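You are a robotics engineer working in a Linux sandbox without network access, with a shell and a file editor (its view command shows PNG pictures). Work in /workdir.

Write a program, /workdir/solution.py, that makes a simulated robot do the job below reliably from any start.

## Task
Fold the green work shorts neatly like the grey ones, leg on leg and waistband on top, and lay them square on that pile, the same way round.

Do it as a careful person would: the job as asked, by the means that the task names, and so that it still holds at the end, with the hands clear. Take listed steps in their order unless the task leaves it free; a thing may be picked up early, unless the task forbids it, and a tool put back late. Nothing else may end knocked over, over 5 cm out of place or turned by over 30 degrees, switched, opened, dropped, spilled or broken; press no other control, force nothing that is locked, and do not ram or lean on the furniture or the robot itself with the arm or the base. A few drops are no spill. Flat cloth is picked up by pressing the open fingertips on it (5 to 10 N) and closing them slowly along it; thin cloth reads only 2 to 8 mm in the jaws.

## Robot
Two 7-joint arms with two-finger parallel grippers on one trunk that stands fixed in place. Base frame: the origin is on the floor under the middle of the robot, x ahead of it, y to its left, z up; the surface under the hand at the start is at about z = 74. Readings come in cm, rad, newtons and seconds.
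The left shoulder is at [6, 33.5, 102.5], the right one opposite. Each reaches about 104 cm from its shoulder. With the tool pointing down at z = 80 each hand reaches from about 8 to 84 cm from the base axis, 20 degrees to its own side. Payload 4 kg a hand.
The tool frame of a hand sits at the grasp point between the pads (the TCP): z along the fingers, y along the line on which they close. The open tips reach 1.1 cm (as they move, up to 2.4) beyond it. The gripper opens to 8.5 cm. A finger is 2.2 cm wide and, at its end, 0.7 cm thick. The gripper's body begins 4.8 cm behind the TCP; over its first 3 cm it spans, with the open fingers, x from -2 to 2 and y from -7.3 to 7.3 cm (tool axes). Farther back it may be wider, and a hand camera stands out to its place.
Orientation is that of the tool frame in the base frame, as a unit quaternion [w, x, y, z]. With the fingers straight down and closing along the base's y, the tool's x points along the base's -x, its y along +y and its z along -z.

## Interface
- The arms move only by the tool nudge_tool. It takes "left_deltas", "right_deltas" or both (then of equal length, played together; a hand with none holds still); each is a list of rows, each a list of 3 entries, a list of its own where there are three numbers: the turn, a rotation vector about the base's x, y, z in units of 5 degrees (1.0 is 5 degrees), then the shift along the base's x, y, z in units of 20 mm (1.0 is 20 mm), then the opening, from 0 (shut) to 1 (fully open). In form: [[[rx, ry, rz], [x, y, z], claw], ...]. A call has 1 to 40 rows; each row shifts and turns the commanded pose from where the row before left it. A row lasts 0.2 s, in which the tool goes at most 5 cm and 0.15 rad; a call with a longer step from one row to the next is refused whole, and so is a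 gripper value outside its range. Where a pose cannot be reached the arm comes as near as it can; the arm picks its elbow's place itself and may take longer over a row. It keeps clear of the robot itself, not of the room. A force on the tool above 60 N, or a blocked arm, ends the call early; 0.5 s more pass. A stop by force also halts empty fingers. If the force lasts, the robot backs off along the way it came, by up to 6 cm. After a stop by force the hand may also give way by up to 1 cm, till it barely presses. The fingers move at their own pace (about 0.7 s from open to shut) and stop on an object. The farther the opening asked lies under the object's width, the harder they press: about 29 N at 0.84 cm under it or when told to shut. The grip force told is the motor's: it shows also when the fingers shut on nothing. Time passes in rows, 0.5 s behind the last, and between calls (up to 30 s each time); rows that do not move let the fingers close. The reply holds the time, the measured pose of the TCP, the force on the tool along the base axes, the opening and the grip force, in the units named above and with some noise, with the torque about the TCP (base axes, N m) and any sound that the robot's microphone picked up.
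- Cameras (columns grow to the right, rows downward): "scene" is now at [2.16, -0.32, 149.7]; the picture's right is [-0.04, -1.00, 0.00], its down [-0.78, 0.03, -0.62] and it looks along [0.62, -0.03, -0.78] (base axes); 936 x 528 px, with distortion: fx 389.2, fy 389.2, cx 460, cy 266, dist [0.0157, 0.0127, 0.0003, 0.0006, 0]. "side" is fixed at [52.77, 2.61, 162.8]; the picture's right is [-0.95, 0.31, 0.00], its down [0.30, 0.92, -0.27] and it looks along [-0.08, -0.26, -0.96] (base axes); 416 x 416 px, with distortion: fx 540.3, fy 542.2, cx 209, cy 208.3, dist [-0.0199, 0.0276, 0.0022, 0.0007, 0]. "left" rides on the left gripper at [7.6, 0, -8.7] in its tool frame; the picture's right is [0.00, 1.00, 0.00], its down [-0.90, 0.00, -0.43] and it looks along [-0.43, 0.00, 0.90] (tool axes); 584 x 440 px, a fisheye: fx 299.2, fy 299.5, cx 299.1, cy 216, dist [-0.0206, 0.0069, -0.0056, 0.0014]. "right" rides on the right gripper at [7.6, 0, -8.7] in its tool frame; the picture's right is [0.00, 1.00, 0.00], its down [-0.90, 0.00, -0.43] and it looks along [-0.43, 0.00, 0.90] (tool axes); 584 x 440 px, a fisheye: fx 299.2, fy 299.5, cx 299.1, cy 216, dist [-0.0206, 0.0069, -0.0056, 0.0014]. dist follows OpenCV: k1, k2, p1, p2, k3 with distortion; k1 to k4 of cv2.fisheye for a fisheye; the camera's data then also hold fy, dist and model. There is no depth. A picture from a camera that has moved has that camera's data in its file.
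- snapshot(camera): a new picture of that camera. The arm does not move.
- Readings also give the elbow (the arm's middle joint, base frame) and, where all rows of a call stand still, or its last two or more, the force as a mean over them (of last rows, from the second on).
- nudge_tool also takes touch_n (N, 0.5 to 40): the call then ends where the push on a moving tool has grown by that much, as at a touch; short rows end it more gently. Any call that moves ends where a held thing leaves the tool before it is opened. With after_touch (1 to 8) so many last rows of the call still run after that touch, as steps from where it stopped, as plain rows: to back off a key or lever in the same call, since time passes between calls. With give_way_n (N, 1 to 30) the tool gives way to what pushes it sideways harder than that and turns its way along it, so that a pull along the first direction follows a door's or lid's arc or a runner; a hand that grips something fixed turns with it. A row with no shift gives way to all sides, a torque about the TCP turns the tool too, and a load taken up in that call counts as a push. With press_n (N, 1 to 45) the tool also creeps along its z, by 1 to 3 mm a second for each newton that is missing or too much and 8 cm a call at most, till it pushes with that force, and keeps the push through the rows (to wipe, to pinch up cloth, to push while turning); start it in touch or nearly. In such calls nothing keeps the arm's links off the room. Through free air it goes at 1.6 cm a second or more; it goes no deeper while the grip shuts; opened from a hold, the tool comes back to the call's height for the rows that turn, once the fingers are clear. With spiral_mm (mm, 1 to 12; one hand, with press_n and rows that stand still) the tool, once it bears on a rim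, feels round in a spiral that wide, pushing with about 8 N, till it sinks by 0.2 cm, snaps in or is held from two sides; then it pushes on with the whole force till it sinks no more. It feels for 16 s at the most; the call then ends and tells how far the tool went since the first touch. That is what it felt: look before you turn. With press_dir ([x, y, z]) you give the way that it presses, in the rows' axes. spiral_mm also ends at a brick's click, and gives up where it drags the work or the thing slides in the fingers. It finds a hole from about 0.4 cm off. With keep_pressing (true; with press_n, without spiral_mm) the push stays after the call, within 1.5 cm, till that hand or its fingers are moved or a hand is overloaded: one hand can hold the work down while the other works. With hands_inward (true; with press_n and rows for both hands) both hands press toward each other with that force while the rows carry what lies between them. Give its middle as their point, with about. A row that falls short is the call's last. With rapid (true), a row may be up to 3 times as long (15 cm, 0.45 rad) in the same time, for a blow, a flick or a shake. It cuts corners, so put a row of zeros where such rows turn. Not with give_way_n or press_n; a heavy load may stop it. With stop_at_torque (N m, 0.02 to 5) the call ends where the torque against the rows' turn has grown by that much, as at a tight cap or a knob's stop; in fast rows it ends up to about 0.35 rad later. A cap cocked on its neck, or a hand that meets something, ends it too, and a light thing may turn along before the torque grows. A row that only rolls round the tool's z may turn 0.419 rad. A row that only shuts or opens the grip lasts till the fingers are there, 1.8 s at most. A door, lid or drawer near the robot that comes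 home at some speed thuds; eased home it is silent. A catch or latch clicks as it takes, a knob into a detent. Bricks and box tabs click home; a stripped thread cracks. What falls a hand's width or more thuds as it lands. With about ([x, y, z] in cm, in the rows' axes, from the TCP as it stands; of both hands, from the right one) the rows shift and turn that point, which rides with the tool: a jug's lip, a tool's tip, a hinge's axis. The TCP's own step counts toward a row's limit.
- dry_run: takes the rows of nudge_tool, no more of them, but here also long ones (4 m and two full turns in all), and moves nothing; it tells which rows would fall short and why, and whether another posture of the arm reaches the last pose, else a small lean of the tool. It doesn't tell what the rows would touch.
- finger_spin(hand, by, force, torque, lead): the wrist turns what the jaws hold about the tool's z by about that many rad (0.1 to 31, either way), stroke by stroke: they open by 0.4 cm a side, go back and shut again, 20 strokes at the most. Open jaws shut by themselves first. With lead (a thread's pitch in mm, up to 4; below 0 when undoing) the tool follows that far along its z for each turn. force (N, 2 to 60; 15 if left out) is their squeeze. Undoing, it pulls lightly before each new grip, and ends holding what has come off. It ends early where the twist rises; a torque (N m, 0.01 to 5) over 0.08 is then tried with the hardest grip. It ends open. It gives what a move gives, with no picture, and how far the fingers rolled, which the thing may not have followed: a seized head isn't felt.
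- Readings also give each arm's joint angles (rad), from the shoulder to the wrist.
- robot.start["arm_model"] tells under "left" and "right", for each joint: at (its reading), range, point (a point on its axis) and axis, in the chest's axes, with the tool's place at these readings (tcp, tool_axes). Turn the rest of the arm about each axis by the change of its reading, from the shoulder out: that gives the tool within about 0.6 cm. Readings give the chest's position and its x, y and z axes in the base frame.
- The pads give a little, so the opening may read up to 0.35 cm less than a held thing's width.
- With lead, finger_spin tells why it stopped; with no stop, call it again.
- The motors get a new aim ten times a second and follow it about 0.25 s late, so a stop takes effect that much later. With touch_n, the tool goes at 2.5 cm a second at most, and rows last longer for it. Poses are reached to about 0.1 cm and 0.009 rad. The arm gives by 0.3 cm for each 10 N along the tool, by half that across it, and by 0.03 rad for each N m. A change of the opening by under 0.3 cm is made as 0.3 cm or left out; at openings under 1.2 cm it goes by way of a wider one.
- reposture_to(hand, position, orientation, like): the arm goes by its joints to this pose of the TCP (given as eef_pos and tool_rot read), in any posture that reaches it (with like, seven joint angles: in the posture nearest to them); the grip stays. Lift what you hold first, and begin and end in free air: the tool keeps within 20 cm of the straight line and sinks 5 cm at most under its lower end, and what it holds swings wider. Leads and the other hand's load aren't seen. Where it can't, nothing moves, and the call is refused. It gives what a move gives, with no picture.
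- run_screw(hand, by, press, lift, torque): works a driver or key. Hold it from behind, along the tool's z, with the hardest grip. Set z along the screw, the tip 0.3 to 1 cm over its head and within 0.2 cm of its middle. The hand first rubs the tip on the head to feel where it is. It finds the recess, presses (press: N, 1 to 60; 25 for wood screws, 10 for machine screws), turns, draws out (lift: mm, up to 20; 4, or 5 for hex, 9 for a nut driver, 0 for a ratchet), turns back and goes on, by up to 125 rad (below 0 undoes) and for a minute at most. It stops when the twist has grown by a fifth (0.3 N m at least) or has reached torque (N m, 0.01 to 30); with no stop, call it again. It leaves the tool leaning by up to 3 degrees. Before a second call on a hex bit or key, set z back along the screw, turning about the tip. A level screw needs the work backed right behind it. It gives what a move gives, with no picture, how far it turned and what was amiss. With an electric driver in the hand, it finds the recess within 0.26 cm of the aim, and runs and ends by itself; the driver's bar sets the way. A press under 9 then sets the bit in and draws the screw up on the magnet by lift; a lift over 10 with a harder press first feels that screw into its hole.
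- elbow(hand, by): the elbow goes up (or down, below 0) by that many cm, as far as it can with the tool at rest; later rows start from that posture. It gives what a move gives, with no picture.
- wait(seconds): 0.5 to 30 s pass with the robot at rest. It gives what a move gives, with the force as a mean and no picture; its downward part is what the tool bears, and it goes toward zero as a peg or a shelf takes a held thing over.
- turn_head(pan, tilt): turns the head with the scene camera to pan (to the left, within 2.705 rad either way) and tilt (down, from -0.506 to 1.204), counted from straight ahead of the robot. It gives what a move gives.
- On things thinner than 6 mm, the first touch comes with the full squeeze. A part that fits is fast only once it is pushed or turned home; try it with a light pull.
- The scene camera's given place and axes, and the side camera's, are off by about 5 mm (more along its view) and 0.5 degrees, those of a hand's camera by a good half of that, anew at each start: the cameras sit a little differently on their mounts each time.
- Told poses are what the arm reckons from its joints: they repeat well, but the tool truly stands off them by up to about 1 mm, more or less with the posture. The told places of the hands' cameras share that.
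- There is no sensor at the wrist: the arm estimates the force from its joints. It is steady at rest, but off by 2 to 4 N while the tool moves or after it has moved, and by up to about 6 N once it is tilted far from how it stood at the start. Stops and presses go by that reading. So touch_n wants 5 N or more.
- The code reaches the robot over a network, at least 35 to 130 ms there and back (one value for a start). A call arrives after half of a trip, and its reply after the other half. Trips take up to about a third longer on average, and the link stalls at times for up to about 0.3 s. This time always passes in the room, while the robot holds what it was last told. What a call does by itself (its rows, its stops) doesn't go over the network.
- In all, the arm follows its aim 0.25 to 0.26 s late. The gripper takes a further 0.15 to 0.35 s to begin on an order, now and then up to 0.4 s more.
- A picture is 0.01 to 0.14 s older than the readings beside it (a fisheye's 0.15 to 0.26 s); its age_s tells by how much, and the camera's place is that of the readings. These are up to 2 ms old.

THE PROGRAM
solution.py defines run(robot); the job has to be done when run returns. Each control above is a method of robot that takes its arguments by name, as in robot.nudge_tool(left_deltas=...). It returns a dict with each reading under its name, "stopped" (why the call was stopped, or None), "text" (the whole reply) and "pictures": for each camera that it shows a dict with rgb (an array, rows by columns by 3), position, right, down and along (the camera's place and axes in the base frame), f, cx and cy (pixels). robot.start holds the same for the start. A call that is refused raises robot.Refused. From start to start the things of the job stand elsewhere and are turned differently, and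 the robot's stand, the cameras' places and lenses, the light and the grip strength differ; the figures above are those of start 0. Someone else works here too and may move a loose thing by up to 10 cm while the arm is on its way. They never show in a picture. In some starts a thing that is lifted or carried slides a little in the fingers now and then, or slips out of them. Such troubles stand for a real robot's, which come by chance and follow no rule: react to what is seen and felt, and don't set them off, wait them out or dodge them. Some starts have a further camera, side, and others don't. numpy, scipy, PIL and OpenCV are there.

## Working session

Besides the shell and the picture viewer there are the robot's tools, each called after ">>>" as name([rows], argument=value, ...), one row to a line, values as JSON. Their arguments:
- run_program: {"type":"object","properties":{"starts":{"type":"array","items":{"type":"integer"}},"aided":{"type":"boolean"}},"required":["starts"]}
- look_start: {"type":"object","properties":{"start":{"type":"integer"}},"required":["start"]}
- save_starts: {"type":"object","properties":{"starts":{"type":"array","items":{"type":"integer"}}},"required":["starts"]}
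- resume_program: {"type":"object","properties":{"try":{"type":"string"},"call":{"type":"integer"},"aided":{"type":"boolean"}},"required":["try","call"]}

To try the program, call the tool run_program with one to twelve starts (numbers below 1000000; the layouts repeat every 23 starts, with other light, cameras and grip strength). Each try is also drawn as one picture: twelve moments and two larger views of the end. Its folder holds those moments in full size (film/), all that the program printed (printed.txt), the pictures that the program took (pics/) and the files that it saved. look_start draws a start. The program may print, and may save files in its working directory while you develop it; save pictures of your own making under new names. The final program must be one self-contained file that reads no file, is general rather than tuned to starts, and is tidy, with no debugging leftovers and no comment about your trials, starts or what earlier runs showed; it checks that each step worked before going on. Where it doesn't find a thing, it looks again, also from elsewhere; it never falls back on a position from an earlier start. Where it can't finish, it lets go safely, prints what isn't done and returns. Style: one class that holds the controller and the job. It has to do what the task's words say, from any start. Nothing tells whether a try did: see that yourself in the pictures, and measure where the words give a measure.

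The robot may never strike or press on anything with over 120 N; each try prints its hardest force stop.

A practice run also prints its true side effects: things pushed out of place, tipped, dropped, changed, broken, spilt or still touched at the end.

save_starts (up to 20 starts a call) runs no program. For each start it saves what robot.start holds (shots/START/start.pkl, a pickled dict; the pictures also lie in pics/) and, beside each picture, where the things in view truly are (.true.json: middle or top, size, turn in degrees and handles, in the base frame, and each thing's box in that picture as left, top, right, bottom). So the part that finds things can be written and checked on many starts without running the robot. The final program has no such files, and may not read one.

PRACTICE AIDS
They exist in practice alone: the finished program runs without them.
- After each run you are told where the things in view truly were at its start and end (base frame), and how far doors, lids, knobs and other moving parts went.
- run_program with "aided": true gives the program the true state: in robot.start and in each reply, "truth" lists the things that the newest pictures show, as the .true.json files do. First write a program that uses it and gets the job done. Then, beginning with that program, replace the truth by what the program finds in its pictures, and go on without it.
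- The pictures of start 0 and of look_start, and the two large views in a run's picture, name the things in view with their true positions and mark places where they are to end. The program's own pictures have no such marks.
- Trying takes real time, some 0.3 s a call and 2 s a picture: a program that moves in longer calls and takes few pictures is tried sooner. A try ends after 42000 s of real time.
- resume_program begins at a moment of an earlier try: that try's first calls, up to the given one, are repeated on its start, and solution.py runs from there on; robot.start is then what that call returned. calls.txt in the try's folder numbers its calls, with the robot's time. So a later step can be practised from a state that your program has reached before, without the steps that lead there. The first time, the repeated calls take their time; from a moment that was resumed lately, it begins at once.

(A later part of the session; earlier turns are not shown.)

View /workdir/out/a.png

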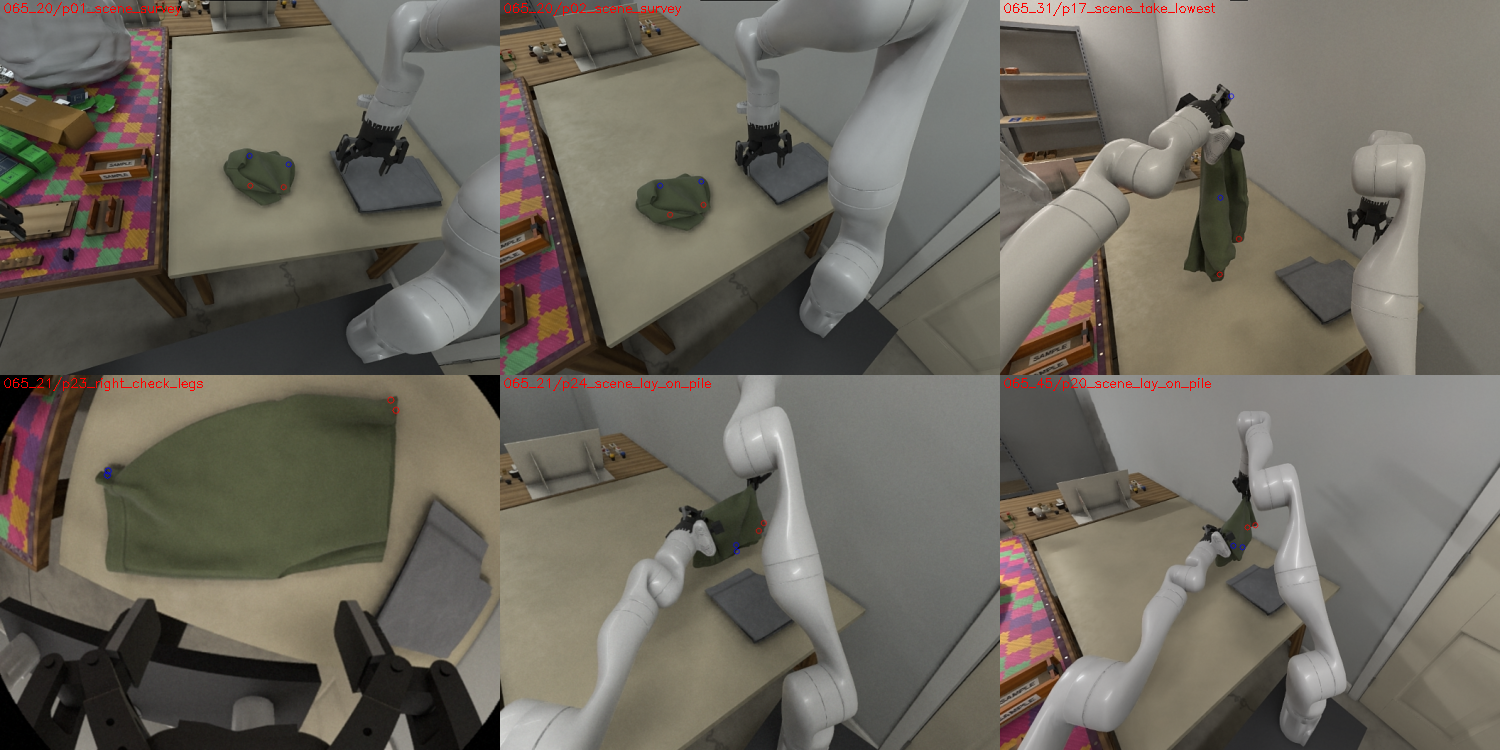

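```bash
cd /workdir && wc -l dev/src/*.py && cat dev/src/00_head.py dev/src/10_motion.py
```

```text
   89 dev/src/00_head.py
  346 dev/src/10_motion.py
  184 dev/src/20_sight.py
  183 dev/src/30_spread.py
  155 dev/src/40_fold.py
   41 dev/src/90_job.py
  998 total
"""Fold the green shorts like the grey ones and lay them square on their pile.

Lengths are in cm and angles in degrees, in the robot's base frame unless a name says otherwise.
"""
import collections
import contextlib
import itertools

import cv2
import numpy as np
from scipy.ndimage import map_coordinates
from scipy.optimize import least_squares
from scipy.spatial import cKDTree
from scipy.spatial.transform import Rotation

HANDS = ("left", "right")
OTHER = {"left": "right", "right": "left"}
SIDE = {"left": 1, "right": -1}
SHOULDER = {"left": np.array([6.0, 33.5, 102.5]), "right": np.array([6.0, -33.5, 102.5])}
UPPER_ARM, FOREARM = 42.0, 31.4
ARM = 72.7                      # longest way from shoulder to wrist that is used
WRIST_TO_TIP = 33.35            # wrist centre to the shut fingertips
TCP_TO_TIP = 2.4
JAW = 8.5                       # widest opening
TABLE = 74.0                    # height of the table top
PILE = 77.2                     # height of the top of the pile
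TRANSIT = 88.0                  # fingertips at this height pass over everything on the tables
SEAM = 44.0                     # span of hands that hold a side seam straight
WIDE = 8.0                      # opening from which a pinch gathers both legs
INSET = 2.3                     # way from the centre fold to the left hand's pinch
CELL = 0.2                      # grid of the top views

# One leg of the shorts as (way down from the waist, way out from the centre seam).
LEG = np.array([[0, 0], [0, 18.3], [4, 18.6], [14, 23.6], [26, 27.6], [34, 28.8], [45.5, 29.6], [45.5, 5], [30, 0]])
CORNER = {"left": LEG[1], "right": LEG[6]}      # the ends of the side seam, by the hand that takes them
LANDING = [[15, 23], [29, -21]]                 # where those of the lower leg come to lie, from the crease


class ShortsFolder:
    """Controller and job.

    A pose is [x, y, z, heading, lean x, lean y]: the place of the shut fingertips, the direction
    in which the hand's camera stands out (the jaws close across it) and the way the fingers lean.
    A frame is (origin, yaw). A shape is the top view of a piece of cloth (see shape_of).
    """

    def __init__(self, robot):
        self.robot = robot
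        self.reading = robot.start
        self.heading = {hand: self.away(hand, self.reading[hand + "_eef_pos"])
                        - side * np.degrees(self.reading[hand + "_joint angles"][6]) for hand, side in SIDE.items()}
        self.opening = {hand: JAW for hand in HANDS}
        self.held = {}              # direction of the cloth in each hand's jaws from its heading; newest grip last
        self.table = None           # frame at the table's near left corner
        self.table_width = None
        self.pile = None            # measures of the pile (see measure_parcel)
        self.work = None            # frame on the free part of the table, square to it
        self.crease = None          # frame at the middle of the line on which leg is to be folded onto leg
        self.leg = None             # frame at the middle of the waist, with the first axis down the legs
        self.gaze = None
        self.tries = collections.Counter()      # how often each step has been begun

    # ---------------------------------------------------------------- geometry

    @staticmethod
    def unit(angle):
        return np.array([np.cos(np.radians(angle)), np.sin(np.radians(angle))])

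    @staticmethod
    def bearing(vector):
        return float(np.degrees(np.arctan2(vector[1], vector[0])))

    @staticmethod
    def wrap(angle, about=0.0):
        return (angle - about + 180) % 360 - 180 + about

    def out_of(self, frame, points):
        """Base coordinates of points given in a frame."""
        origin, yaw = frame
        return origin + np.asarray(points, float) @ np.array([self.unit(yaw), self.unit(yaw + 90)])

    def into(self, frame, points):
        """A frame's coordinates of points given in the base frame."""
        origin, yaw = frame
        return (np.asarray(points, float)[..., :2] - origin) @ np.array([self.unit(yaw), self.unit(yaw + 90)]).T

    def spot(self, frame, ahead, aside, height):
        return np.array([*self.out_of(frame, [ahead, aside]), height])

    # ------------------------------------------------------------------ motion

    @staticmethod
    def tilt_of(pose):
        return Rotation.from_rotvec(np.radians([pose[5], -pose[4], 0]))

    def turn_of(self, pose):
        return self.tilt_of(pose) * Rotation.from_euler("xz", [180, pose[3]], degrees=True)

    def axis_of(self, pose):
        return self.tilt_of(pose).apply([0, 0, -1])

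    def pose_now(self, hand):
        w, x, y, z = self.reading[hand + "_tool_rot"]
        turn = Rotation.from_quat([x, y, z, w])
        axis = turn.apply([0, 0, 1])
        lean = np.degrees(np.arccos(np.clip(-axis[2], -1, 1))) * self.unit(self.bearing(axis))
        pose = np.array([*(self.reading[hand + "_eef_pos"] + TCP_TO_TIP * axis), 0, *lean])
        pose[3] = self.wrap(self.bearing((self.tilt_of(pose).inv() * turn).apply([1, 0, 0])), self.heading[hand])
        return pose

    def away(self, hand, point):
        """Direction from a hand's shoulder to a point."""
        return self.bearing(np.asarray(point)[:2] - SHOULDER[hand][:2])

    @staticmethod
    def strain(hand, point, axes):
        """How awkward it is for an arm to have its fingertips at a point, for each direction of the fingers."""
        wrists = np.asarray(point) - WRIST_TO_TIP * axes - SHOULDER[hand]
        span = np.linalg.norm(wrists, axis=1)
        at_wrist, at_shoulder = (np.arccos(np.clip((span ** 2 + near ** 2 - far ** 2) / (2 * span * near), -1, 1))
                                 for near, far in ((FOREARM, UPPER_ARM), (UPPER_ARM, FOREARM)))
        bend = np.arccos(np.clip((axes * wrists).sum(1) / span, -1, 1)) - at_wrist
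        steep = np.degrees(np.arcsin(wrists[:, 2] / span) + at_shoulder) - 78       # the elbow would flip over the shoulder
        return np.where((span > ARM) | (span < 27) | (bend > 1.45), np.inf, 4 * steep.clip(0) + 8 * (span - ARM + 1.9).clip(0))

    def least_lean(self, hand, point, direction, preferred=0.0):
        """The lean toward a direction, nearest to the preferred one, that reaches a point; or None."""
        leans = np.arange(-60.0, 100.0)
        axes = np.column_stack([np.outer(np.sin(np.radians(leans)), self.unit(direction)), -np.cos(np.radians(leans))])
        cost = abs(leans - preferred) + self.strain(hand, point, axes)
        return leans[cost.argmin()] if cost.min() < np.inf else None

    def in_reach(self, hand, point, most=85.0):
        lean = self.least_lean(hand, point, self.away(hand, point))
        return lean is not None and lean <= most

    def pose_at(self, hand, point, heading, preferred=0.0):
        """The most upright pose in reach at a point."""
        direction = self.away(hand, point)
        lean = self.least_lean(hand, point, direction, preferred)
        if lean is None:
            raise RuntimeError(f"the {hand} hand cannot reach {np.round(point).tolist()}")
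        return np.array([*point, heading, *(lean * self.unit(direction))])

    def pose_on(self, hand, point, heading, give=90.0, preferred=0.0, reverse=0.0):
        """A pose with both fingertips level at a point, near a heading or (at a cost) its reverse: as
        far points need a lean, and that only goes across the jaws, the heading may give way."""
        direction, options = self.away(hand, point), []
        for change, flip in itertools.product(np.arange(-give, give + 1, 5.0), (0, 1)):
            turned = self.wrap(heading + change + 180 * flip, direction)
            lean = self.least_lean(hand, point, turned, preferred) if abs(turned - direction) < 110 else None
            if lean is not None and -35 <= lean <= 58:
                pose = np.array([*point, turned, *(lean * self.unit(turned))])
                pose[2] += 1.1 * abs(np.sin(np.radians(lean)))
                if self.clear_of_room(pose):
                    options.append((abs(lean - preferred) + 0.7 * abs(change) + 0.02 * abs(turned - direction) + reverse * flip, pose))
        if not options:
            raise RuntimeError(f"the {hand} hand cannot get at {np.round(point).tolist()}")
        return min(options, key=lambda option: option[0])[1]

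    def skeleton(self, hand, pose):
        """Points along the middle of an arm with its elbow up, and how far its wrist is bent down or aside."""
        shoulder, axis = SHOULDER[hand], self.axis_of(pose)
        wrist = pose[:3] - WRIST_TO_TIP * axis
        span = np.linalg.norm(wrist - shoulder)
        pitch = (np.arcsin((wrist[2] - shoulder[2]) / span)
                 + np.arccos(min(1, (span ** 2 + UPPER_ARM ** 2 - FOREARM ** 2) / (2 * span * UPPER_ARM))))
        elbow = shoulder + UPPER_ARM * np.array([*np.cos(pitch) * self.unit(self.away(hand, wrist)), np.sin(pitch)])
        forearm = (wrist - elbow) / FOREARM
        bent_up = axis[2] > forearm[2] and abs(self.wrap(self.bearing(axis) - self.bearing(forearm))) < 25
        return (np.vstack([np.linspace(a, b, 12) for a, b in ((shoulder, elbow), (elbow, wrist), (wrist, pose[:3]))]),
                np.degrees(np.arccos(min(1, axis @ forearm))) * (-1 if bent_up else 1))

    def roomiest(self, options):
        """Of poses for each hand, given as (cost, pose), the pair that best keeps the arms apart
        and the wrists bent: a straight wrist makes the elbow swing."""
        def cost(pair):
            (left_cost, left_arm, _), (right_cost, right_arm, _) = pair
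            return left_cost + right_cost + 40 * max(0, 15.5 - np.linalg.norm(left_arm[:, None] - right_arm, axis=2).min())

        rated = [[(own + 0.5 * np.linalg.norm(pose[4:]) + 5 * max(0, 34 - bend), arm, pose)
                  for own, pose in options[hand] for arm, bend in [self.skeleton(hand, pose)]] for hand in HANDS]
        return {hand: pose for hand, (*_, pose) in zip(HANDS, min(itertools.product(*rated), key=cost))}

    def clear_of_room(self, pose):
        """Whether the hand stays off the wall on the right and off the higher, crowded table on the left."""
        body = [[x, y, z] for x, half, depths in ((2, 7.3, (-7, -10)), (-2, 7.3, (-7, -10)), (10, 4.5, (-10, -13)),
                                                 (-4.5, 4.5, (-12, -20)), (0, 5, (0,)))
                for y in (-half, half) for z in depths]
        points = pose[:3] + self.turn_of(pose).apply(body)
        aside = self.into(self.table, points)[:, 1]
        return bool(((aside < 0) | (points[:, 2] > TRANSIT - 1)).all() and aside.min() > -self.table_width)

    def nudge(self, rows, **options):
        try:
            self.reading = self.robot.nudge_tool(**{hand + "_deltas": part for hand, part in rows.items()}, **options)
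        except self.robot.Refused as refusal:
            raise RuntimeError(f"a move was refused: {refusal}") from None
        for hand in rows:
            self.heading[hand] = self.pose_now(hand)[3]

    def move(self, paths, pace=4.7, rest=0, **options):
        """Take hands through poses, in step with each other, at most so many cm a row."""
        paths = {hand: np.atleast_2d(path) for hand, path in paths.items()}
        tracks = {hand: [self.pose_now(hand)] for hand in paths}
        for index, stride in enumerate(np.broadcast_to(pace, len(next(iter(paths.values()))))):
            count = 1
            for hand, path in paths.items():
                change = path[index] - tracks[hand][-1]
                lean = np.linalg.norm(change[4:])
                turn = np.radians(np.hypot(abs(change[3]) + 0.5 * lean, lean))
                count = max(count, (np.linalg.norm(change[:3]) + TCP_TO_TIP * np.radians(lean)) / stride, turn / 0.14)
            for hand, path in paths.items():
                tracks[hand] += [self.drawn_in(hand, pose) for pose in np.linspace(tracks[hand][-1], path[index], int(np.ceil(count)) + 1)[1:]]
        tracks = {hand: track + track[-1:] * rest for hand, track in tracks.items()}
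        done, length = 0, len(next(iter(tracks.values()))) - 1
        while done < length:
            last = length if length - done <= 40 else done + 20
            self.heading.update({hand: track[last][3] for hand, track in tracks.items()})
            self.nudge({hand: self.rows_of(hand, track[done:last + 1]) for hand, track in tracks.items()}, **options)
            self.check_hold()
            misses = np.max([np.linalg.norm(np.array(track)[done:last + 1, :3] - self.pose_now(hand)[:3], axis=1)
                             for hand, track in tracks.items()], axis=0)
            if self.reading["stopped"] and "touch_n" in options:
                return
            reached = last if misses[-1] < 1.5 else done + int(misses.argmin())
            if self.reading["stopped"] or reached == done or misses.min() > 5:
                raise RuntimeError(f"a move fell {misses[-1]:.0f} cm short ({self.reading['stopped']})")
            done = reached
            if done < last:
                length += 1
                for hand, track in tracks.items():
                    self.heading[hand] = track[done][3]
                    track[done:done + 1] = np.linspace(self.pose_now(hand), track[done + 1], 3)[:2]

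    def drawn_in(self, hand, pose):
        """A pose on the way, moved toward the shoulder if it is out of reach."""
        wrist = pose[:3] - WRIST_TO_TIP * self.axis_of(pose) - SHOULDER[hand]
        return pose - np.r_[wrist * max(0, 1 - ARM / np.linalg.norm(wrist)), 0, 0, 0]

    def rows_of(self, hand, track):
        turns = [self.turn_of(pose) for pose in track]
        places = [pose[:3] - TCP_TO_TIP * self.axis_of(pose) for pose in track]
        return [[(np.degrees((turns[i + 1] * turns[i].inv()).as_rotvec()) / 5).tolist(),
                 ((places[i + 1] - places[i]) / 2).tolist(), self.opening[hand] / JAW] for i in range(len(track) - 1)]

    def stay(self, hands, rows=1, **options):
        """Rows without motion, in which the jaws go to their opening or the hands press."""
        self.nudge({hand: [[[0, 0, 0], [0, 0, 0], self.opening[hand] / JAW]] * rows for hand in hands}, **options)

    def check_hold(self):
        empty = [hand for hand in self.held if self.reading[hand + "_finger_gap"] < 0.09]
        for hand in empty:
            del self.held[hand]
        if empty:
            raise RuntimeError(f"the {empty[0]} hand has no cloth")

    @staticmethod
    def raised(pose, by):
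        return pose + np.array([0, 0, by, 0, 0, 0])

    def travel(self, goals):
        """Take empty hands to poses, rising first where they are low."""
        paths = {}
        for hand, goal in goals.items():
            now = self.pose_now(hand)
            far = np.linalg.norm(goal[:2] - now[:2]) > 12
            paths[hand] = [self.raised(now, max(0, (TRANSIT if far else min(goal[2], TRANSIT)) - now[2])), goal]
        self.move(paths)

    def release(self, hands, opening=5.0):
        self.opening.update({hand: opening for hand in hands})
        for hand in hands:
            self.held.pop(hand, None)
        self.stay(hands)

    def lift(self, by):
        self.move({hand: self.raised(self.pose_now(hand), by) for hand in self.held})

    def park(self):
        """Put the empty hands beside the place of work, out of the head camera's way."""
        points = {hand: self.spot(self.work, 2, 43 * SIDE[hand], 100) for hand in HANDS if hand not in self.held}
        goals = {hand: self.pose_at(hand, point, self.away(hand, point)) for hand, point in points.items()
                 if np.linalg.norm(self.pose_now(hand)[:3] - point) > 3}
        if goals:
            self.travel(goals)
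            self.untwist(goals)

    def untwist(self, hands):
        """Bring arms whose elbow has gone over or round the shoulder back to the plain posture."""
        for hand in hands:
            joints, place = self.reading[hand + "_joint angles"], self.reading[hand + "_eef_pos"]
            if joints[1] < 0 or abs(joints[2]) > 1.7 or abs(joints[4]) > 1.7:
                away = self.away(hand, place)
                first, last = -SIDE[hand] * np.radians([away, self.heading[hand] - away])
                try:
                    self.reading = self.robot.reposture_to(hand=hand, position=place, orientation=self.reading[hand + "_tool_rot"],
                                                           like=[float(first), 0.3, 0.0, 1.7, 0.0, 1.2, float(last)])
                except self.robot.Refused:
                    pass

    def look(self, name):
        """A camera's picture and data, with a mask of where its own fingers don't block its view."""
        camera = dict(self.robot.snapshot(camera=name)["pictures"][name])
        camera["clear"] = np.ones(camera["rgb"].shape[:2], np.uint8)
        if name in HANDS:
            pose, inner = self.pose_now(name), self.reading[name + "_finger_gap"] / 2 - 0.3
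            for spans in (((-1.3, 1.3), (inner, inner + 2.2), (0.2, -4)), ((-1.3, 1.3), (-inner, -inner - 2.2), (0.2, -4)),
                          ((-2, 2), (inner, 7.5), (-4, -7)), ((-2, 2), (-inner, -7.5), (-4, -7)), ((-2, 2), (-8, 8), (-6.5, -9))):
                corners = pose[:3] + self.turn_of(pose).apply(list(itertools.product(*spans)))
                cv2.fillConvexPoly(camera["clear"], cv2.convexHull(np.int32(self.project(camera, corners))), 0)
        return camera

    def turn_head(self, point):
        if self.gaze is None or np.linalg.norm(self.gaze - point) > 8:
            self.gaze = np.array(point)
            self.reading = self.robot.turn_head(pan=float(np.radians(self.bearing(point))),
                                                tilt=float(min(1.2, np.arctan2(149 - point[2], np.hypot(*point[:2])))))

    def overview(self, height=TABLE + 0.6):
        """The shorts as the head camera sees them."""
        for ahead, aside in ((20, -5), (25, -35), (45, 10)):
            middle = self.spot(self.work, ahead, aside, TABLE)
            self.turn_head(middle)
            shape = self.shape_of(self.look("scene"), "green", middle, 65, height)
            if shape and shape["area"] > 100:
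                return shape
        raise RuntimeError("the shorts are not in sight")

    def viewpoint(self, hand, point, heading, distance):
        """The most upright pose from which the hand's camera has a point in plain view."""
        options = []
        for lean in range(-45, 70, 3):
            pose = np.array([0, 0, 0, heading, *(lean * self.unit(self.away(hand, point)))])
            pose[:3] = point - self.turn_of(pose).apply([7.6 - 0.17 * distance, 0, distance - 11.1])
            strain = self.strain(hand, pose[:3], self.axis_of(pose)[None])[0] if self.clear_of_room(pose) else np.inf
            options.append((abs(lean - 6) + strain, pose))
        cost, pose = min(options, key=lambda option: option[0])
        if cost == np.inf:
            raise RuntimeError(f"the {hand} hand cannot look at {np.round(point).tolist()}")
        return pose

    def inspect(self, hand, colour, point, height, heading=None, radius=34):
        """A piece of cloth as a hand's camera sees it from above."""
        self.travel({hand: self.viewpoint(hand, [*point, height], self.away(hand, point) if heading is None else heading, 37)})
        shape = self.shape_of(self.look(hand), colour, point, radius, height)
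        if shape is None and colour == "green":
            raise RuntimeError("the shorts are not where they were")
        return shape

    # ------------------------------------------------------------------- grips

    @staticmethod
    def shortening(opening):
        """How much shorter the fingers are at an opening than when shut."""
        return TCP_TO_TIP + 3.28 - np.sqrt(5.72 ** 2 - (opening / 2 - 0.55) ** 2)

    def ground(self, point):
        """Height of what the fingers would land on at a point."""
        ahead, aside = self.into(self.pile["frame"], point)
        return PILE if -3 < ahead < self.pile["length"] + 3 and -3 < -aside < self.pile["width"] + 3 else TABLE

    def touch_pose(self, hand, point, heading, opening, height, **limits):
        """The pose in which open fingertips are at a height over the ground at a point."""
        pose = self.pose_on(hand, [*point, self.ground(point) + height], heading, **limits)
        pose[2] += self.shortening(opening) * self.axis_of(pose)[2]
        return pose

    def hover_over(self, pose):
        return self.raised(pose + np.r_[-10 * self.axis_of(pose), 0, 0, 0], 4)

    def shut_on_cloth(self, poses, press=7.0):
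        """Press open fingertips down and close them along the cloth."""
        self.move(poses, pace=4)
        self.stay(poses, 3 if max(pose[2] for pose in poses.values()) < PILE else 12, press_n=press, press_dir=[0, 0, -1])
        self.opening.update({hand: 0.0 for hand in poses})
        self.stay(poses, press_n=press, press_dir=[0, 0, -1])

    def pinch_tips(self, tips, opening=5.0, inside=1.6, **limits):
        """Take tips of the cloth, given for each hand as (point, way inward), after a close look."""
        def pose_for(hand, heading=None, give=90.0):
            point, inward = tips[hand]
            return self.touch_pose(hand, point + inside * self.unit(inward), inward + 180 if heading is None else heading,
                                   opening, 0.7, give=give, **limits)

        self.opening.update({hand: opening for hand in tips})
        unsure = list(tips)
        for _ in range(3):
            self.travel({hand: self.hover_over(pose_for(hand)) for hand in unsure})
            expected = {hand: tips[hand][0] for hand in unsure}
            tips.update({hand: self.tip_of(self.close_view(hand, point, 18), near=point, within=11) for hand, point in expected.items()})
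            self.note("tip", *[x for hand in unsure for x in (expected[hand], *tips[hand])])
            unsure = [hand for hand in unsure if np.linalg.norm(tips[hand][0] - expected[hand]) > 3.5]
            if not unsure:
                break
        poses = {hand: pose_for(hand) for hand in tips}
        poses.update({hand: pose_for(hand, self.heading[hand], 30) for hand in tips if abs(poses[hand][3] - self.heading[hand]) > 60})
        self.move({hand: self.raised(pose, 5) for hand, pose in poses.items()})
        self.shut_on_cloth(poses)
        self.held.update({hand: tips[hand][1] - pose[3] for hand, pose in poses.items()})
        self.check_hold()

    def close_view(self, hand, point, radius):
        """The part of the shorts that a hand's camera sees around a point."""
        shape = self.shape_of(self.look(hand), "green", point, radius, self.ground(point) + 0.6)
        if shape is None:
            raise RuntimeError("the cloth is not where it was")
        return shape

    def holding(self, hand, point, cloth, lean=0.0):
        """A pose at a point in which the cloth runs out of the jaws in a given direction."""
        direction = self.away(hand, point)
        heading = self.wrap(cloth - self.held[hand], self.wrap(self.heading[hand], direction))
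        return self.pose_at(hand, point, float(np.clip(heading, direction - 125, direction + 125)), lean)

    def bar(self, frame, ahead, aside, height, span, rise=0.0):
        """Places for both hands, a span apart across a frame, the right one higher by a rise;
        they come back from a given distance ahead as far as their reach needs."""
        half = np.sqrt(span ** 2 - rise ** 2) / 2
        for shortened in np.arange(ahead, ahead - 60, -1.0):
            points = {hand: self.spot(frame, shortened, aside + side * half, height - side * rise / 2) for hand, side in SIDE.items()}
            if all(self.in_reach(hand, point) for hand, point in points.items()):
                return points
        raise RuntimeError("the hands cannot both reach the place")

    def carry(self, stations, back=0.0, **options):
        """Move what both hands hold through places. The cloth leaves each pair of jaws toward the
        other hand, turned back toward the robot by a given angle."""
        poses = [self.roomiest({hand: [(0, self.holding(hand, points[hand], self.bearing(points[OTHER[hand]] - points[hand]) - side * back, lean))
                                       for lean in range(0, 41, 5)] for hand, side in SIDE.items()}) for points in stations]
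        self.move({hand: [pair[hand] for pair in poses] for hand in HANDS}, **options)

    def span(self):
        return float(np.linalg.norm(self.pose_now("left")[:3] - self.pose_now("right")[:3]))
```

```bash
cd /workdir && cat dev/src/20_sight.py
```

```text
    # ------------------------------------------------------------------- sight

    @staticmethod
    def project(camera, points):
        """Pixels at which a camera sees points."""
        offset = np.asarray(points, float) - np.asarray(camera["position"])
        x, y, z = (offset @ np.asarray(camera[axis]) for axis in ("right", "down", "along"))
        k = list(camera.get("dist", [0] * 5))
        if camera.get("model") == "fisheye":
            radius = np.maximum(np.hypot(x, y), 1e-9)
            angle = np.arctan2(radius, z)
            scale = angle * np.polyval([*k[3::-1], 1], angle ** 2) / radius
            u, v = x * scale, y * scale
        else:
            a, b = x / np.maximum(z, 1e-3), y / np.maximum(z, 1e-3)
            r2 = np.minimum(a * a + b * b, 9)
            scale = np.polyval([k[4], k[1], k[0], 1], r2)
            u = a * scale + 2 * k[2] * a * b + k[3] * (r2 + 2 * a * a)
            v = b * scale + k[2] * (r2 + 2 * b * b) + 2 * k[3] * a * b
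        return np.stack([camera["cx"] + camera["f"] * u, camera["cy"] + camera.get("fy", camera["f"]) * v], -1)

    @staticmethod
    def colours(camera):
        """Masks of table top, green and grey. A camera's colour cast shifts all hues alike, so the
        table's hue is found as the one from which the other two lie at their known distances."""
        red, green, blue = np.log(cv2.GaussianBlur(camera["rgb"].astype(np.float32), (0, 0), 1.0) + 2).transpose(2, 0, 1)
        tint, cool, lit = red + blue - 2 * green, blue - red, green > np.log(40)
        counts = np.histogram2d(tint[lit], cool[lit], 200, [[-1, 1], [-1, 1]])[0]
        common = np.log1p(cv2.GaussianBlur(counts, (0, 0), 2.0) / 10)
        score = (2 * common + np.roll(common, 25, 0) + np.roll(common, (-11, -21), (0, 1)))[76:99, 48:100]
        best = (np.array(np.unravel_index(score.argmax(), score.shape)) + [76.5, 48.5]) / 100 - 1
        tint, cool = tint - best[0], cool - best[1]
        beige = (abs(tint) < 0.06) & (abs(cool) < 0.08) & lit
        light = green - np.median(green[beige] if beige.any() else green)
        return {"table": beige & (light > -0.45),
                "green": (tint < -0.11) & (tint > -0.55) & (abs(cool) < 0.25) & (green > np.log(22)),
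                "grey": (tint > 0.02) & (cool > 0.11) & (light < 0.1)}

    def sample(self, camera, image, points):
        """An image's values at a grid of points in space."""
        pixels = np.clip(self.project(camera, points), -10, 1e4).astype(np.float32)
        return cv2.remap(image.astype(np.float32), pixels[..., 0], pixels[..., 1], cv2.INTER_LINEAR)

    def top_view(self, camera, image, corner, size, height, cell=CELL):
        """An image resampled on a level plane; rows run along x and columns along y from a corner."""
        steps = np.arange(0, size, cell)
        x, y = np.meshgrid(corner[0] + steps, corner[1] + steps, indexing="ij")
        return self.sample(camera, image, np.dstack([x, y, np.full_like(x, height)])), np.dstack([x, y])

    @staticmethod
    def largest(mask):
        """The largest blob of a mask, with its holes filled, and its outline as (row, column)."""
        mask = cv2.morphologyEx(mask.astype(np.uint8), cv2.MORPH_OPEN, np.ones((3, 3), np.uint8))
        outlines = cv2.findContours(mask, cv2.RETR_EXTERNAL, cv2.CHAIN_APPROX_NONE)[0]
        if not outlines:
            return mask, np.zeros((0, 2))
        outline = max(outlines, key=cv2.contourArea)
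        return cv2.drawContours(np.zeros_like(mask), [outline], -1, 1, -1), outline[:, 0, ::-1].astype(float)

    def shape_of(self, camera, colour, centre, radius, height):
        """Top view of the largest thing of a colour on the table around a centre, or None."""
        corner = np.asarray(centre[:2], float) - radius
        view, grid = self.top_view(camera, self.colours(camera)[colour], corner, 2 * radius, height)
        ahead, aside = self.into(self.table, grid).transpose(2, 0, 1)
        mask, outline = self.largest((view > 0.5) & (ahead > -3) & (aside < 0.5) & (aside > 2.5 - self.table_width))
        if mask.sum() * CELL ** 2 < 6:
            return None
        depth = cv2.distanceTransform(mask, cv2.DIST_L2, 5) - cv2.distanceTransform(1 - mask, cv2.DIST_L2, 5)
        hidden = np.uint8(self.top_view(camera, camera["clear"], corner, 2 * radius, height)[0] < 0.5)
        hidden[[0, -1]] = hidden[:, [0, -1]] = 1
        seen = cv2.dilate(hidden, np.ones((5, 5), np.uint8))[tuple(np.int32(outline).T)] == 0
        if seen.sum() < 10:
            return None
        return {"corner": corner, "cells": grid[mask > 0], "edge": corner + outline[seen] * CELL,
                "cover": grid[(mask | hidden) > 0], "area": mask.sum() * CELL ** 2,
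                "depth": cv2.GaussianBlur(np.float64(depth) * CELL, (0, 0), 1.0)}

    @staticmethod
    def depth_in(shape, points):
        """How far points lie inside a shape (below 0: outside)."""
        return map_coordinates(shape["depth"], ((np.atleast_2d(points) - shape["corner"]) / CELL).T, order=1, mode="nearest")

    def tip_of(self, shape, direction=None, near=None, within=np.inf):
        """A sharp tip of a shape as (point, way inward): the one that stands out in a direction,
        else the one near a point, else the sharpest of all."""
        edge, cells = shape["edge"], shape["cover"]
        around = cKDTree(cells)
        score = -30 * around.query_ball_point(edge, 2.9, return_length=True) * CELL ** 2 / (np.pi * 2.9 ** 2)
        if direction is not None:
            score += edge @ self.unit(direction)
        if near is not None:
            distance = np.linalg.norm(edge - near, axis=1)
            if distance.min() > within:
                raise RuntimeError("the cloth is not where it was")
            score -= np.where(distance > within, np.inf, 0.7 * distance * (direction is None))
        point = edge[score.argmax()]
        return point, self.bearing(cells[around.query_ball_point(point, 3.0)].mean(0) - point)

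    def silhouette(self):
        """The hanging shorts as the head camera sees them: cells as (way down from the hands, way
        to the left of their middle), in the upright plane through the hands."""
        hands = [hand for hand in HANDS if hand in self.held]
        tips = np.array([self.pose_now(hand)[:3] for hand in hands])
        middle = tips.mean(0)
        across = self.bearing(tips[0] - tips[1]) if len(tips) == 2 else self.bearing(middle) + 90
        self.turn_head(middle - [0, 0, 32])
        camera, cell = self.look("scene"), 0.5
        down, aside = np.meshgrid(np.arange(-4, 80, cell), np.arange(-45, 45, cell), indexing="ij")
        points = middle + np.dstack([aside[..., None] * self.unit(across), -down])
        mask, _ = self.largest(self.sample(camera, self.colours(camera)["green"], points) > 0.5)
        cells = np.column_stack([down[mask > 0], aside[mask > 0]])
        for hand, offset in zip(hands, (tips[:, :2] - middle[:2]) @ self.unit(across)):
            if (np.linalg.norm(cells - [0, offset], axis=1) < 16).sum() * cell ** 2 < 15:
                del self.held[hand]
                raise RuntimeError(f"the shorts don't hang from the {hand} hand")
        return cells

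    def edge_line(self, points, direction):
        """Direction and one point of the straight line along which most of the points lie."""
        if len(points) < 10:
            raise RuntimeError("the folded shorts have no straight edge")
        dx, dy, x, y = cv2.fitLine(np.float32(points), cv2.DIST_HUBER, 0.3, 0.01, 0.01).ravel()
        return (self.bearing([dx, dy]) - direction + 90) % 180 - 90 + direction, np.array([x, y], float)

    def find_table(self, cameras):
        """Take the frame and width of the table under the green shorts from pictures; tell whether they show them."""
        corner, cell = np.array([0.0, -130.0]), 0.5
        top, green = np.max([[self.top_view(camera, masks[colour], corner, 240, TABLE, cell)[0] for colour in ("table", "green")]
                             for camera, masks in zip(cameras, map(self.colours, cameras))], axis=0) > 0.5
        solid, heap = (cv2.morphologyEx(np.uint8(mask), cv2.MORPH_OPEN, np.ones((11, 11), np.uint8)) for mask in (top | green, green))
        parts = cv2.connectedComponents(solid)[1]
        part = np.bincount(parts[self.largest(heap)[0] > 0], minlength=1).argmax()
        mask, outline = self.largest(parts == part)
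        if part == 0 or mask.sum() * cell ** 2 < 4000:
            return False
        edge = corner + outline * cell
        turns = np.arange(-45, 45, 0.5)
        piles = [sum((np.bincount(np.int32(axis - axis.min())) ** 2).sum() for axis in self.into((0, yaw), edge).T)
                 for yaw in turns]
        yaw = turns[np.argmax(piles)]
        ahead, aside = self.into((0, yaw), edge).T
        front = ahead < np.percentile(ahead, 3) + 80
        sides = []
        for values in (ahead[front], -aside[front], aside[front]):
            values = values[values < np.percentile(values, 2) + 25]
            mode = values.min() + np.convolve(np.bincount(np.int32(values - values.min())), [1, 1]).argmax()
            on_line = values[abs(values - mode) < 2]
            if len(on_line) * cell < 25:
                return False
            sides.append(np.median(on_line))
        self.table = (self.out_of((0, yaw), [sides[0], -sides[1]]), yaw)
        self.table_width = -sides[1] - sides[2]
        return 90 < self.table_width < 110

    def measure_parcel(self, shape, yaw=None):
        """Measures of folded shorts: a frame at the corner where their two folds meet, with the
        first axis toward the waistband, and their length and width. Without a yaw to start from,
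        the gap between waistband and hems tells which way round they lie."""
        edge = shape["edge"]
        if yaw is None:
            yaw = min(cv2.minAreaRect(np.float32(edge))[2] + np.arange(4) * 90,
                      key=lambda turn: (edge @ self.unit(turn - 45)).max() - shape["cells"].mean(0) @ self.unit(turn - 45))
        for _ in range(3):
            ahead, aside = self.into((0, yaw), edge).T
            along, across = (ahead - ahead.min()) / np.ptp(ahead), (aside.max() - aside) / np.ptp(aside)
            side_yaw, side = self.edge_line(edge[(across < 0.25) & (abs(along - 0.5) < 0.36)], yaw)
            fold_yaw, fold = self.edge_line(edge[(along < 0.25) & (abs(across - 0.46) < 0.33)], yaw + 90)
            yaw = (side_yaw + fold_yaw - 90) / 2
        frame = (self.out_of((0, yaw), [fold @ self.unit(yaw), side @ self.unit(yaw + 90)]), self.wrap(yaw))
        ahead, aside = self.into(frame, edge).T
        band = (ahead > 0.7 * ahead.max()) & (aside < -2.5) & (aside > -14)
        return {"frame": frame, "length": float(np.median(ahead[band])) if band.any() else 0.0,
                "width": float(-np.percentile(aside, 2)), "skew": fold_yaw - 90 - side_yaw}

    def fit_leg(self, shape, frame):
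        """Fit one leg's outline to a shape, from a first guess of its frame. Gives the frame and,
        for each stretch of the outline, how far inside the shape its points lie."""
        stretches = [np.linspace(a, b, 3 + int(np.linalg.norm(a - b) / 1.5))[1:-1] for a, b in zip(LEG, np.roll(LEG, -1, 0))]
        points = np.vstack(stretches)
        fit = least_squares(lambda p: self.depth_in(shape, self.out_of((p[:2], p[2]), points)),
                            [*frame[0], frame[1]], loss="soft_l1", f_scale=0.5, x_scale=[1, 1, 2])
        frame = (fit.x[:2], fit.x[2])
        return frame, [self.depth_in(shape, self.out_of(frame, stretch)) for stretch in stretches]
```

```bash
cd /workdir && cat dev/src/30_spread.py
```

```text
    # ------------------------------------------------------------------ survey

    def survey(self):
        """Find the table and the pile, and choose the place of work."""
        cameras = [self.robot.start["pictures"]["scene"]]
        self.move({hand: self.pose_at(hand, [38, 41 * side, 96], 20 * side) for hand, side in SIDE.items()})
        self.untwist(HANDS)
        for point in ([55, -14, TABLE], [50, -40, TABLE], [55, 15, TABLE], [35, -50, TABLE]):
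            self.turn_head(np.array(point))
            cameras.append(self.look("scene"))
            if self.find_table(cameras):
                break
        else:
            raise RuntimeError("the table with the shorts is not in sight")
        self.measure_pile(*self.out_of(self.table, [[23, 25 - self.table_width], [50, 30 - self.table_width], [25, -45]]))
        self.crease = self.choose_crease()
        ahead, aside = self.into(self.table, self.crease[0])
        self.work = (self.out_of(self.table, [min(ahead, 14), aside]), self.table[1])
        self.note("work", self.into(self.table, self.crease[0]), self.crease[1] - self.table[1], self.runway(self.crease)[1],
                  "pile", self.into(self.table, self.pile["frame"][0]), self.pile["frame"][1] - self.table[1])
        return self.take_corner

    def measure_pile(self, *places):
        """Look for the pile at places with the right hand's camera, and measure it from right above."""
        self.opening["right"] = JAW
        for middle in places:
            for _ in range(4):
                shape = self.inspect("right", "grey", middle, PILE, self.table[1])
                if shape is None or shape["area"] < 200:
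                    break
                expected, middle = middle, shape["cells"].mean(0)
                if np.linalg.norm(middle - expected) < 5:
                    self.pile = self.measure_parcel(shape)
                    return
        raise RuntimeError("the pile is not in sight")

    def runway(self, crease):
        """The line along which the shorts are trailed onto the table, as a frame at its near end,
        and its length. It runs at a slant, which draws the hem of the lower leg out sideways."""
        frame, steps = (self.out_of(crease, [-9, 0]), crease[1] - 28), np.arange(60.0)
        distances = [np.linalg.norm(self.out_of(frame, np.column_stack([steps, np.full_like(steps, side * SEAM / 2)]))
                                    - SHOULDER[hand][:2], axis=1) for hand, side in SIDE.items()]
        return frame, steps[np.max(distances, axis=0) < 97].max(initial=0)

    def choose_crease(self):
        """The frame in which the spread shorts are on the free table and best within reach."""
        pile = self.into(self.table, self.pile["frame"][0])[1]

        def score(crease):
            ends = {hand: self.out_of(crease, [-9, 21 * side]) for hand, side in SIDE.items()}
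            waist, hem = (self.into(self.table, self.out_of(crease, points)) for points in ([[0, 23], [18, 23]], [[0, -23], [30, -25]]))
            margins = [waist[0, 0] - 5, hem[0, 0] - 5, *(-6 - waist[:, 1]), *(hem[:, 1] - pile), (self.runway(crease)[1] - 46) / 3,
                       *((end[0] - 20) / 2 for end in ends.values()),
                       *((np.linalg.norm(end - SHOULDER[hand][:2]) - 22) / 2 for hand, end in ends.items()),
                       (99 - np.linalg.norm(self.out_of(crease, [30, -23]) - SHOULDER["right"][:2])) / 2]
            return -np.exp(-np.array(margins)).sum()

        return max(((self.out_of(self.table, [ahead, pile / 2 + aside]), self.table[1] + turn)
                    for turn in range(0, 21, 2) for ahead in range(6, 24) for aside in range(-8, 1)), key=score)

    # --------------------------------------------------------------- spreading

    def take_corner(self):
        """Take the sharpest tip of the shorts that is easy to get at, however they lie; with the
        left hand unless they are on the pile's side. Later tries go deeper into the cloth, where
        a narrow pinch takes the top layer alone."""
        self.park()
        middle = self.overview(TABLE + 3)["cells"].mean(0)
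        hand = "left" if self.into(self.pile["frame"], middle)[1] > 0 and self.in_reach("left", [*middle, TABLE], 35) else "right"
        shape = self.inspect(hand, "green", middle, self.ground(middle) + 0.7, radius=40)
        ahead, aside = self.into(self.table, shape["edge"]).T
        easy = (ahead > 2) & (aside < -7) & (np.linalg.norm(shape["edge"] - SHOULDER[hand][:2], axis=1) < 96)
        if easy.any():
            shape["edge"] = shape["edge"][easy]
        attempt = self.tries["take_corner"] % 3
        opening, inside = (4.2 + 0.5 * attempt, 4.2) if self.ground(middle) == PILE else [(6.2, 3.9), (4.2, 0.9), (5.2, 2.4)][attempt]
        self.pinch_tips({hand: self.tip_of(shape)}, opening, inside)
        return self.take_lowest

    def hang(self, hand, wanted):
        """Let the shorts hang from one hand over the place on the table that is nearest to the
        wanted one and in reach of both hands; gives that place and how far down they hang."""
        def cost(place):
            own, other = (np.linalg.norm(self.out_of(self.table, place) - SHOULDER[name][:2]) for name in (hand, OTHER[hand]))
            return np.linalg.norm(np.subtract(place, wanted)) + 20 * max(0, own - 93, other - 88)

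        if OTHER[hand] in self.held:
            self.release([OTHER[hand]])
        self.park()
        now, place = self.pose_now(hand), np.array(min(itertools.product(range(16, 46), range(-50, -17)), key=cost))
        top = self.holding(hand, self.spot(self.table, *place, 146), self.table[1] - 90 * SIDE[hand])
        rise = self.pose_at(hand, [*(now[:2] + top[:2]) / 2, max(now[2] + 5, 108)], now[3])
        self.move({hand: [self.raised(now, 5), rise, top] if now[2] < 120 else top}, rest=2)
        return place, self.silhouette()[:, 0].max()

    def trail(self, hand, places):
        """Take one hand through places over the table, with the cloth trailing behind it."""
        points = [self.spot(self.table, *place) for place in places]
        behind = self.bearing(points[0] - points[-1])
        self.move({hand: [self.holding(hand, point, behind) for point in points]}, pace=4.2)
        return behind

    def take_lowest(self):
        """Let the shorts hang from the newest grip, trail their lowest tip on the table and take it.
        The hand goes farther than it sinks, so that the tip doesn't stay tucked under."""
        if self.tries["take_lowest"] % 6 == 0:
            return self.put_down
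        hand = list(self.held)[-1]
        start, length = self.hang(hand, (42, -34 - 16 * SIDE[hand]))
        ends = np.column_stack([np.arange(16, 40), np.full(24, min(start[1] + 40 * SIDE[hand], -7))])
        end = ends[np.linalg.norm(self.out_of(self.table, ends) - SHOULDER[hand][:2], axis=1).clip(0, 44).argmax()]
        touch, drop = min(TABLE + length + 2, 143), np.clip(np.linalg.norm(end - start) - 15, 20, 30)
        behind = self.trail(hand, [(*start, touch), (*(start + end) / 2, touch - 0.38 * drop), (*end, max(touch - drop, 92))])
        tip = self.tip_of(self.overview(), (behind + self.wrap(self.table[1] - 90 * SIDE[hand], behind)) / 2,
                          near=self.out_of(self.table, start), within=26)
        self.pinch_tips({OTHER[hand]: tip}, inside=1.6 if self.tries["take_lowest"] % 3 else 3.5)
        return self.stretch

    def stretch(self):
        """Draw the two tips apart: how far the cloth sags between them and to which side its bulk
        hangs tell which corners they are."""
        first = np.clip(self.span(), 24, 34)
        self.lift(4)
        self.carry([self.bar(self.work, 26, 0, 135, first)])
        self.carry([self.bar(self.work, 26, 0, 135, SEAM - 1)], pace=1.5, rest=2, touch_n=12)
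        if self.span() < SEAM - 3:
            return self.take_lowest
        down, aside = self.silhouette().T
        taut = down[abs(aside) < 4].min(initial=50) < 5
        self.note("drape", self.span(), down[abs(aside) < 4].min(initial=50), down.max(), aside[down > min(32, down.max() - 1)].mean(), len(down) / 4)
        if down.max() < (50 if taut else 42):
            return self.take_lowest
        bulk = aside[down > 32].mean()
        if taut:
            return self.turn_over if bulk > -3 else self.hand_over
        if abs(bulk) < 6.3:
            return self.take_waist
        return self.take_apex if bulk > 0 else self.hand_over

    def lay_roughly(self, hand):
        """Trail what hangs between the hands onto the table, where a hand can reach its far end, and free that hand."""
        span, nearest = self.span() - 2, 8 - self.into(self.table, self.work[0])[0]
        end, yaw = min(((self.out_of(self.work, [ahead, 23]), self.work[1] - slant)
                        for slant in range(0, 50, 5) for ahead in np.linspace(4, nearest, 4)),
                       key=lambda frame: max(97, np.linalg.norm(self.spot(frame, 40, -13, TABLE) - SHOULDER[hand])))
        self.carry([self.bar((end, yaw + share * (self.work[1] - yaw)), ahead, -span / 2, height, span)
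                    for share, ahead, height in ((0, 30, 133), (0, 40, 123), (0, 36, 115), (0.5, 15, 95), (1, 0, 83))], pace=4.2)
        self.release([hand])

    def take_apex(self):
        """Held by a waist corner (left) and the far hem corner, the shorts hang in a point: the other hem corner."""
        if self.tries["take_apex"] % 3 == 0:
            return self.take_lowest
        self.lay_roughly("right")
        self.pinch_tips({"right": self.tip_of(self.overview(), self.work[1])}, opening=5.5, inside=1.8)
        return self.stretch

    def take_waist(self):
        """Held by both hem corners, the shorts hang with the waist down."""
        if self.tries["take_waist"] % 3 == 0:
            return self.take_lowest
        self.lay_roughly("left")
        self.pinch_tips({"left": self.tip_of(self.overview(), self.work[1] + 30)})
        return self.stretch

    def put_down(self):
        """Let the shorts sink onto the free table in a heap, for a fresh start."""
        hand = list(self.held)[-1]
        place, _ = self.hang(hand, (38, -34))
        self.trail(hand, [(*place, 135), (22, -28, TABLE + 5)])
        self.release([hand])
        return self.take_corner

    def hand_over(self):
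        """The right hand has a waist corner: lay it down for the left hand."""
        (ahead, aside), length = self.hang("right", (45, -38))
        self.trail("right", [(ahead, aside, min(TABLE + length, 143)), (min(ahead, 35), -22, 110), (26, -30, 92), (18, -42, TABLE + 1.5)])
        corner = self.pose_now("right")[:2]
        self.release(["right"])
        self.park()
        self.pinch_tips({"left": self.tip_of(self.overview(), near=corner, within=10)})
        return self.take_lowest
```

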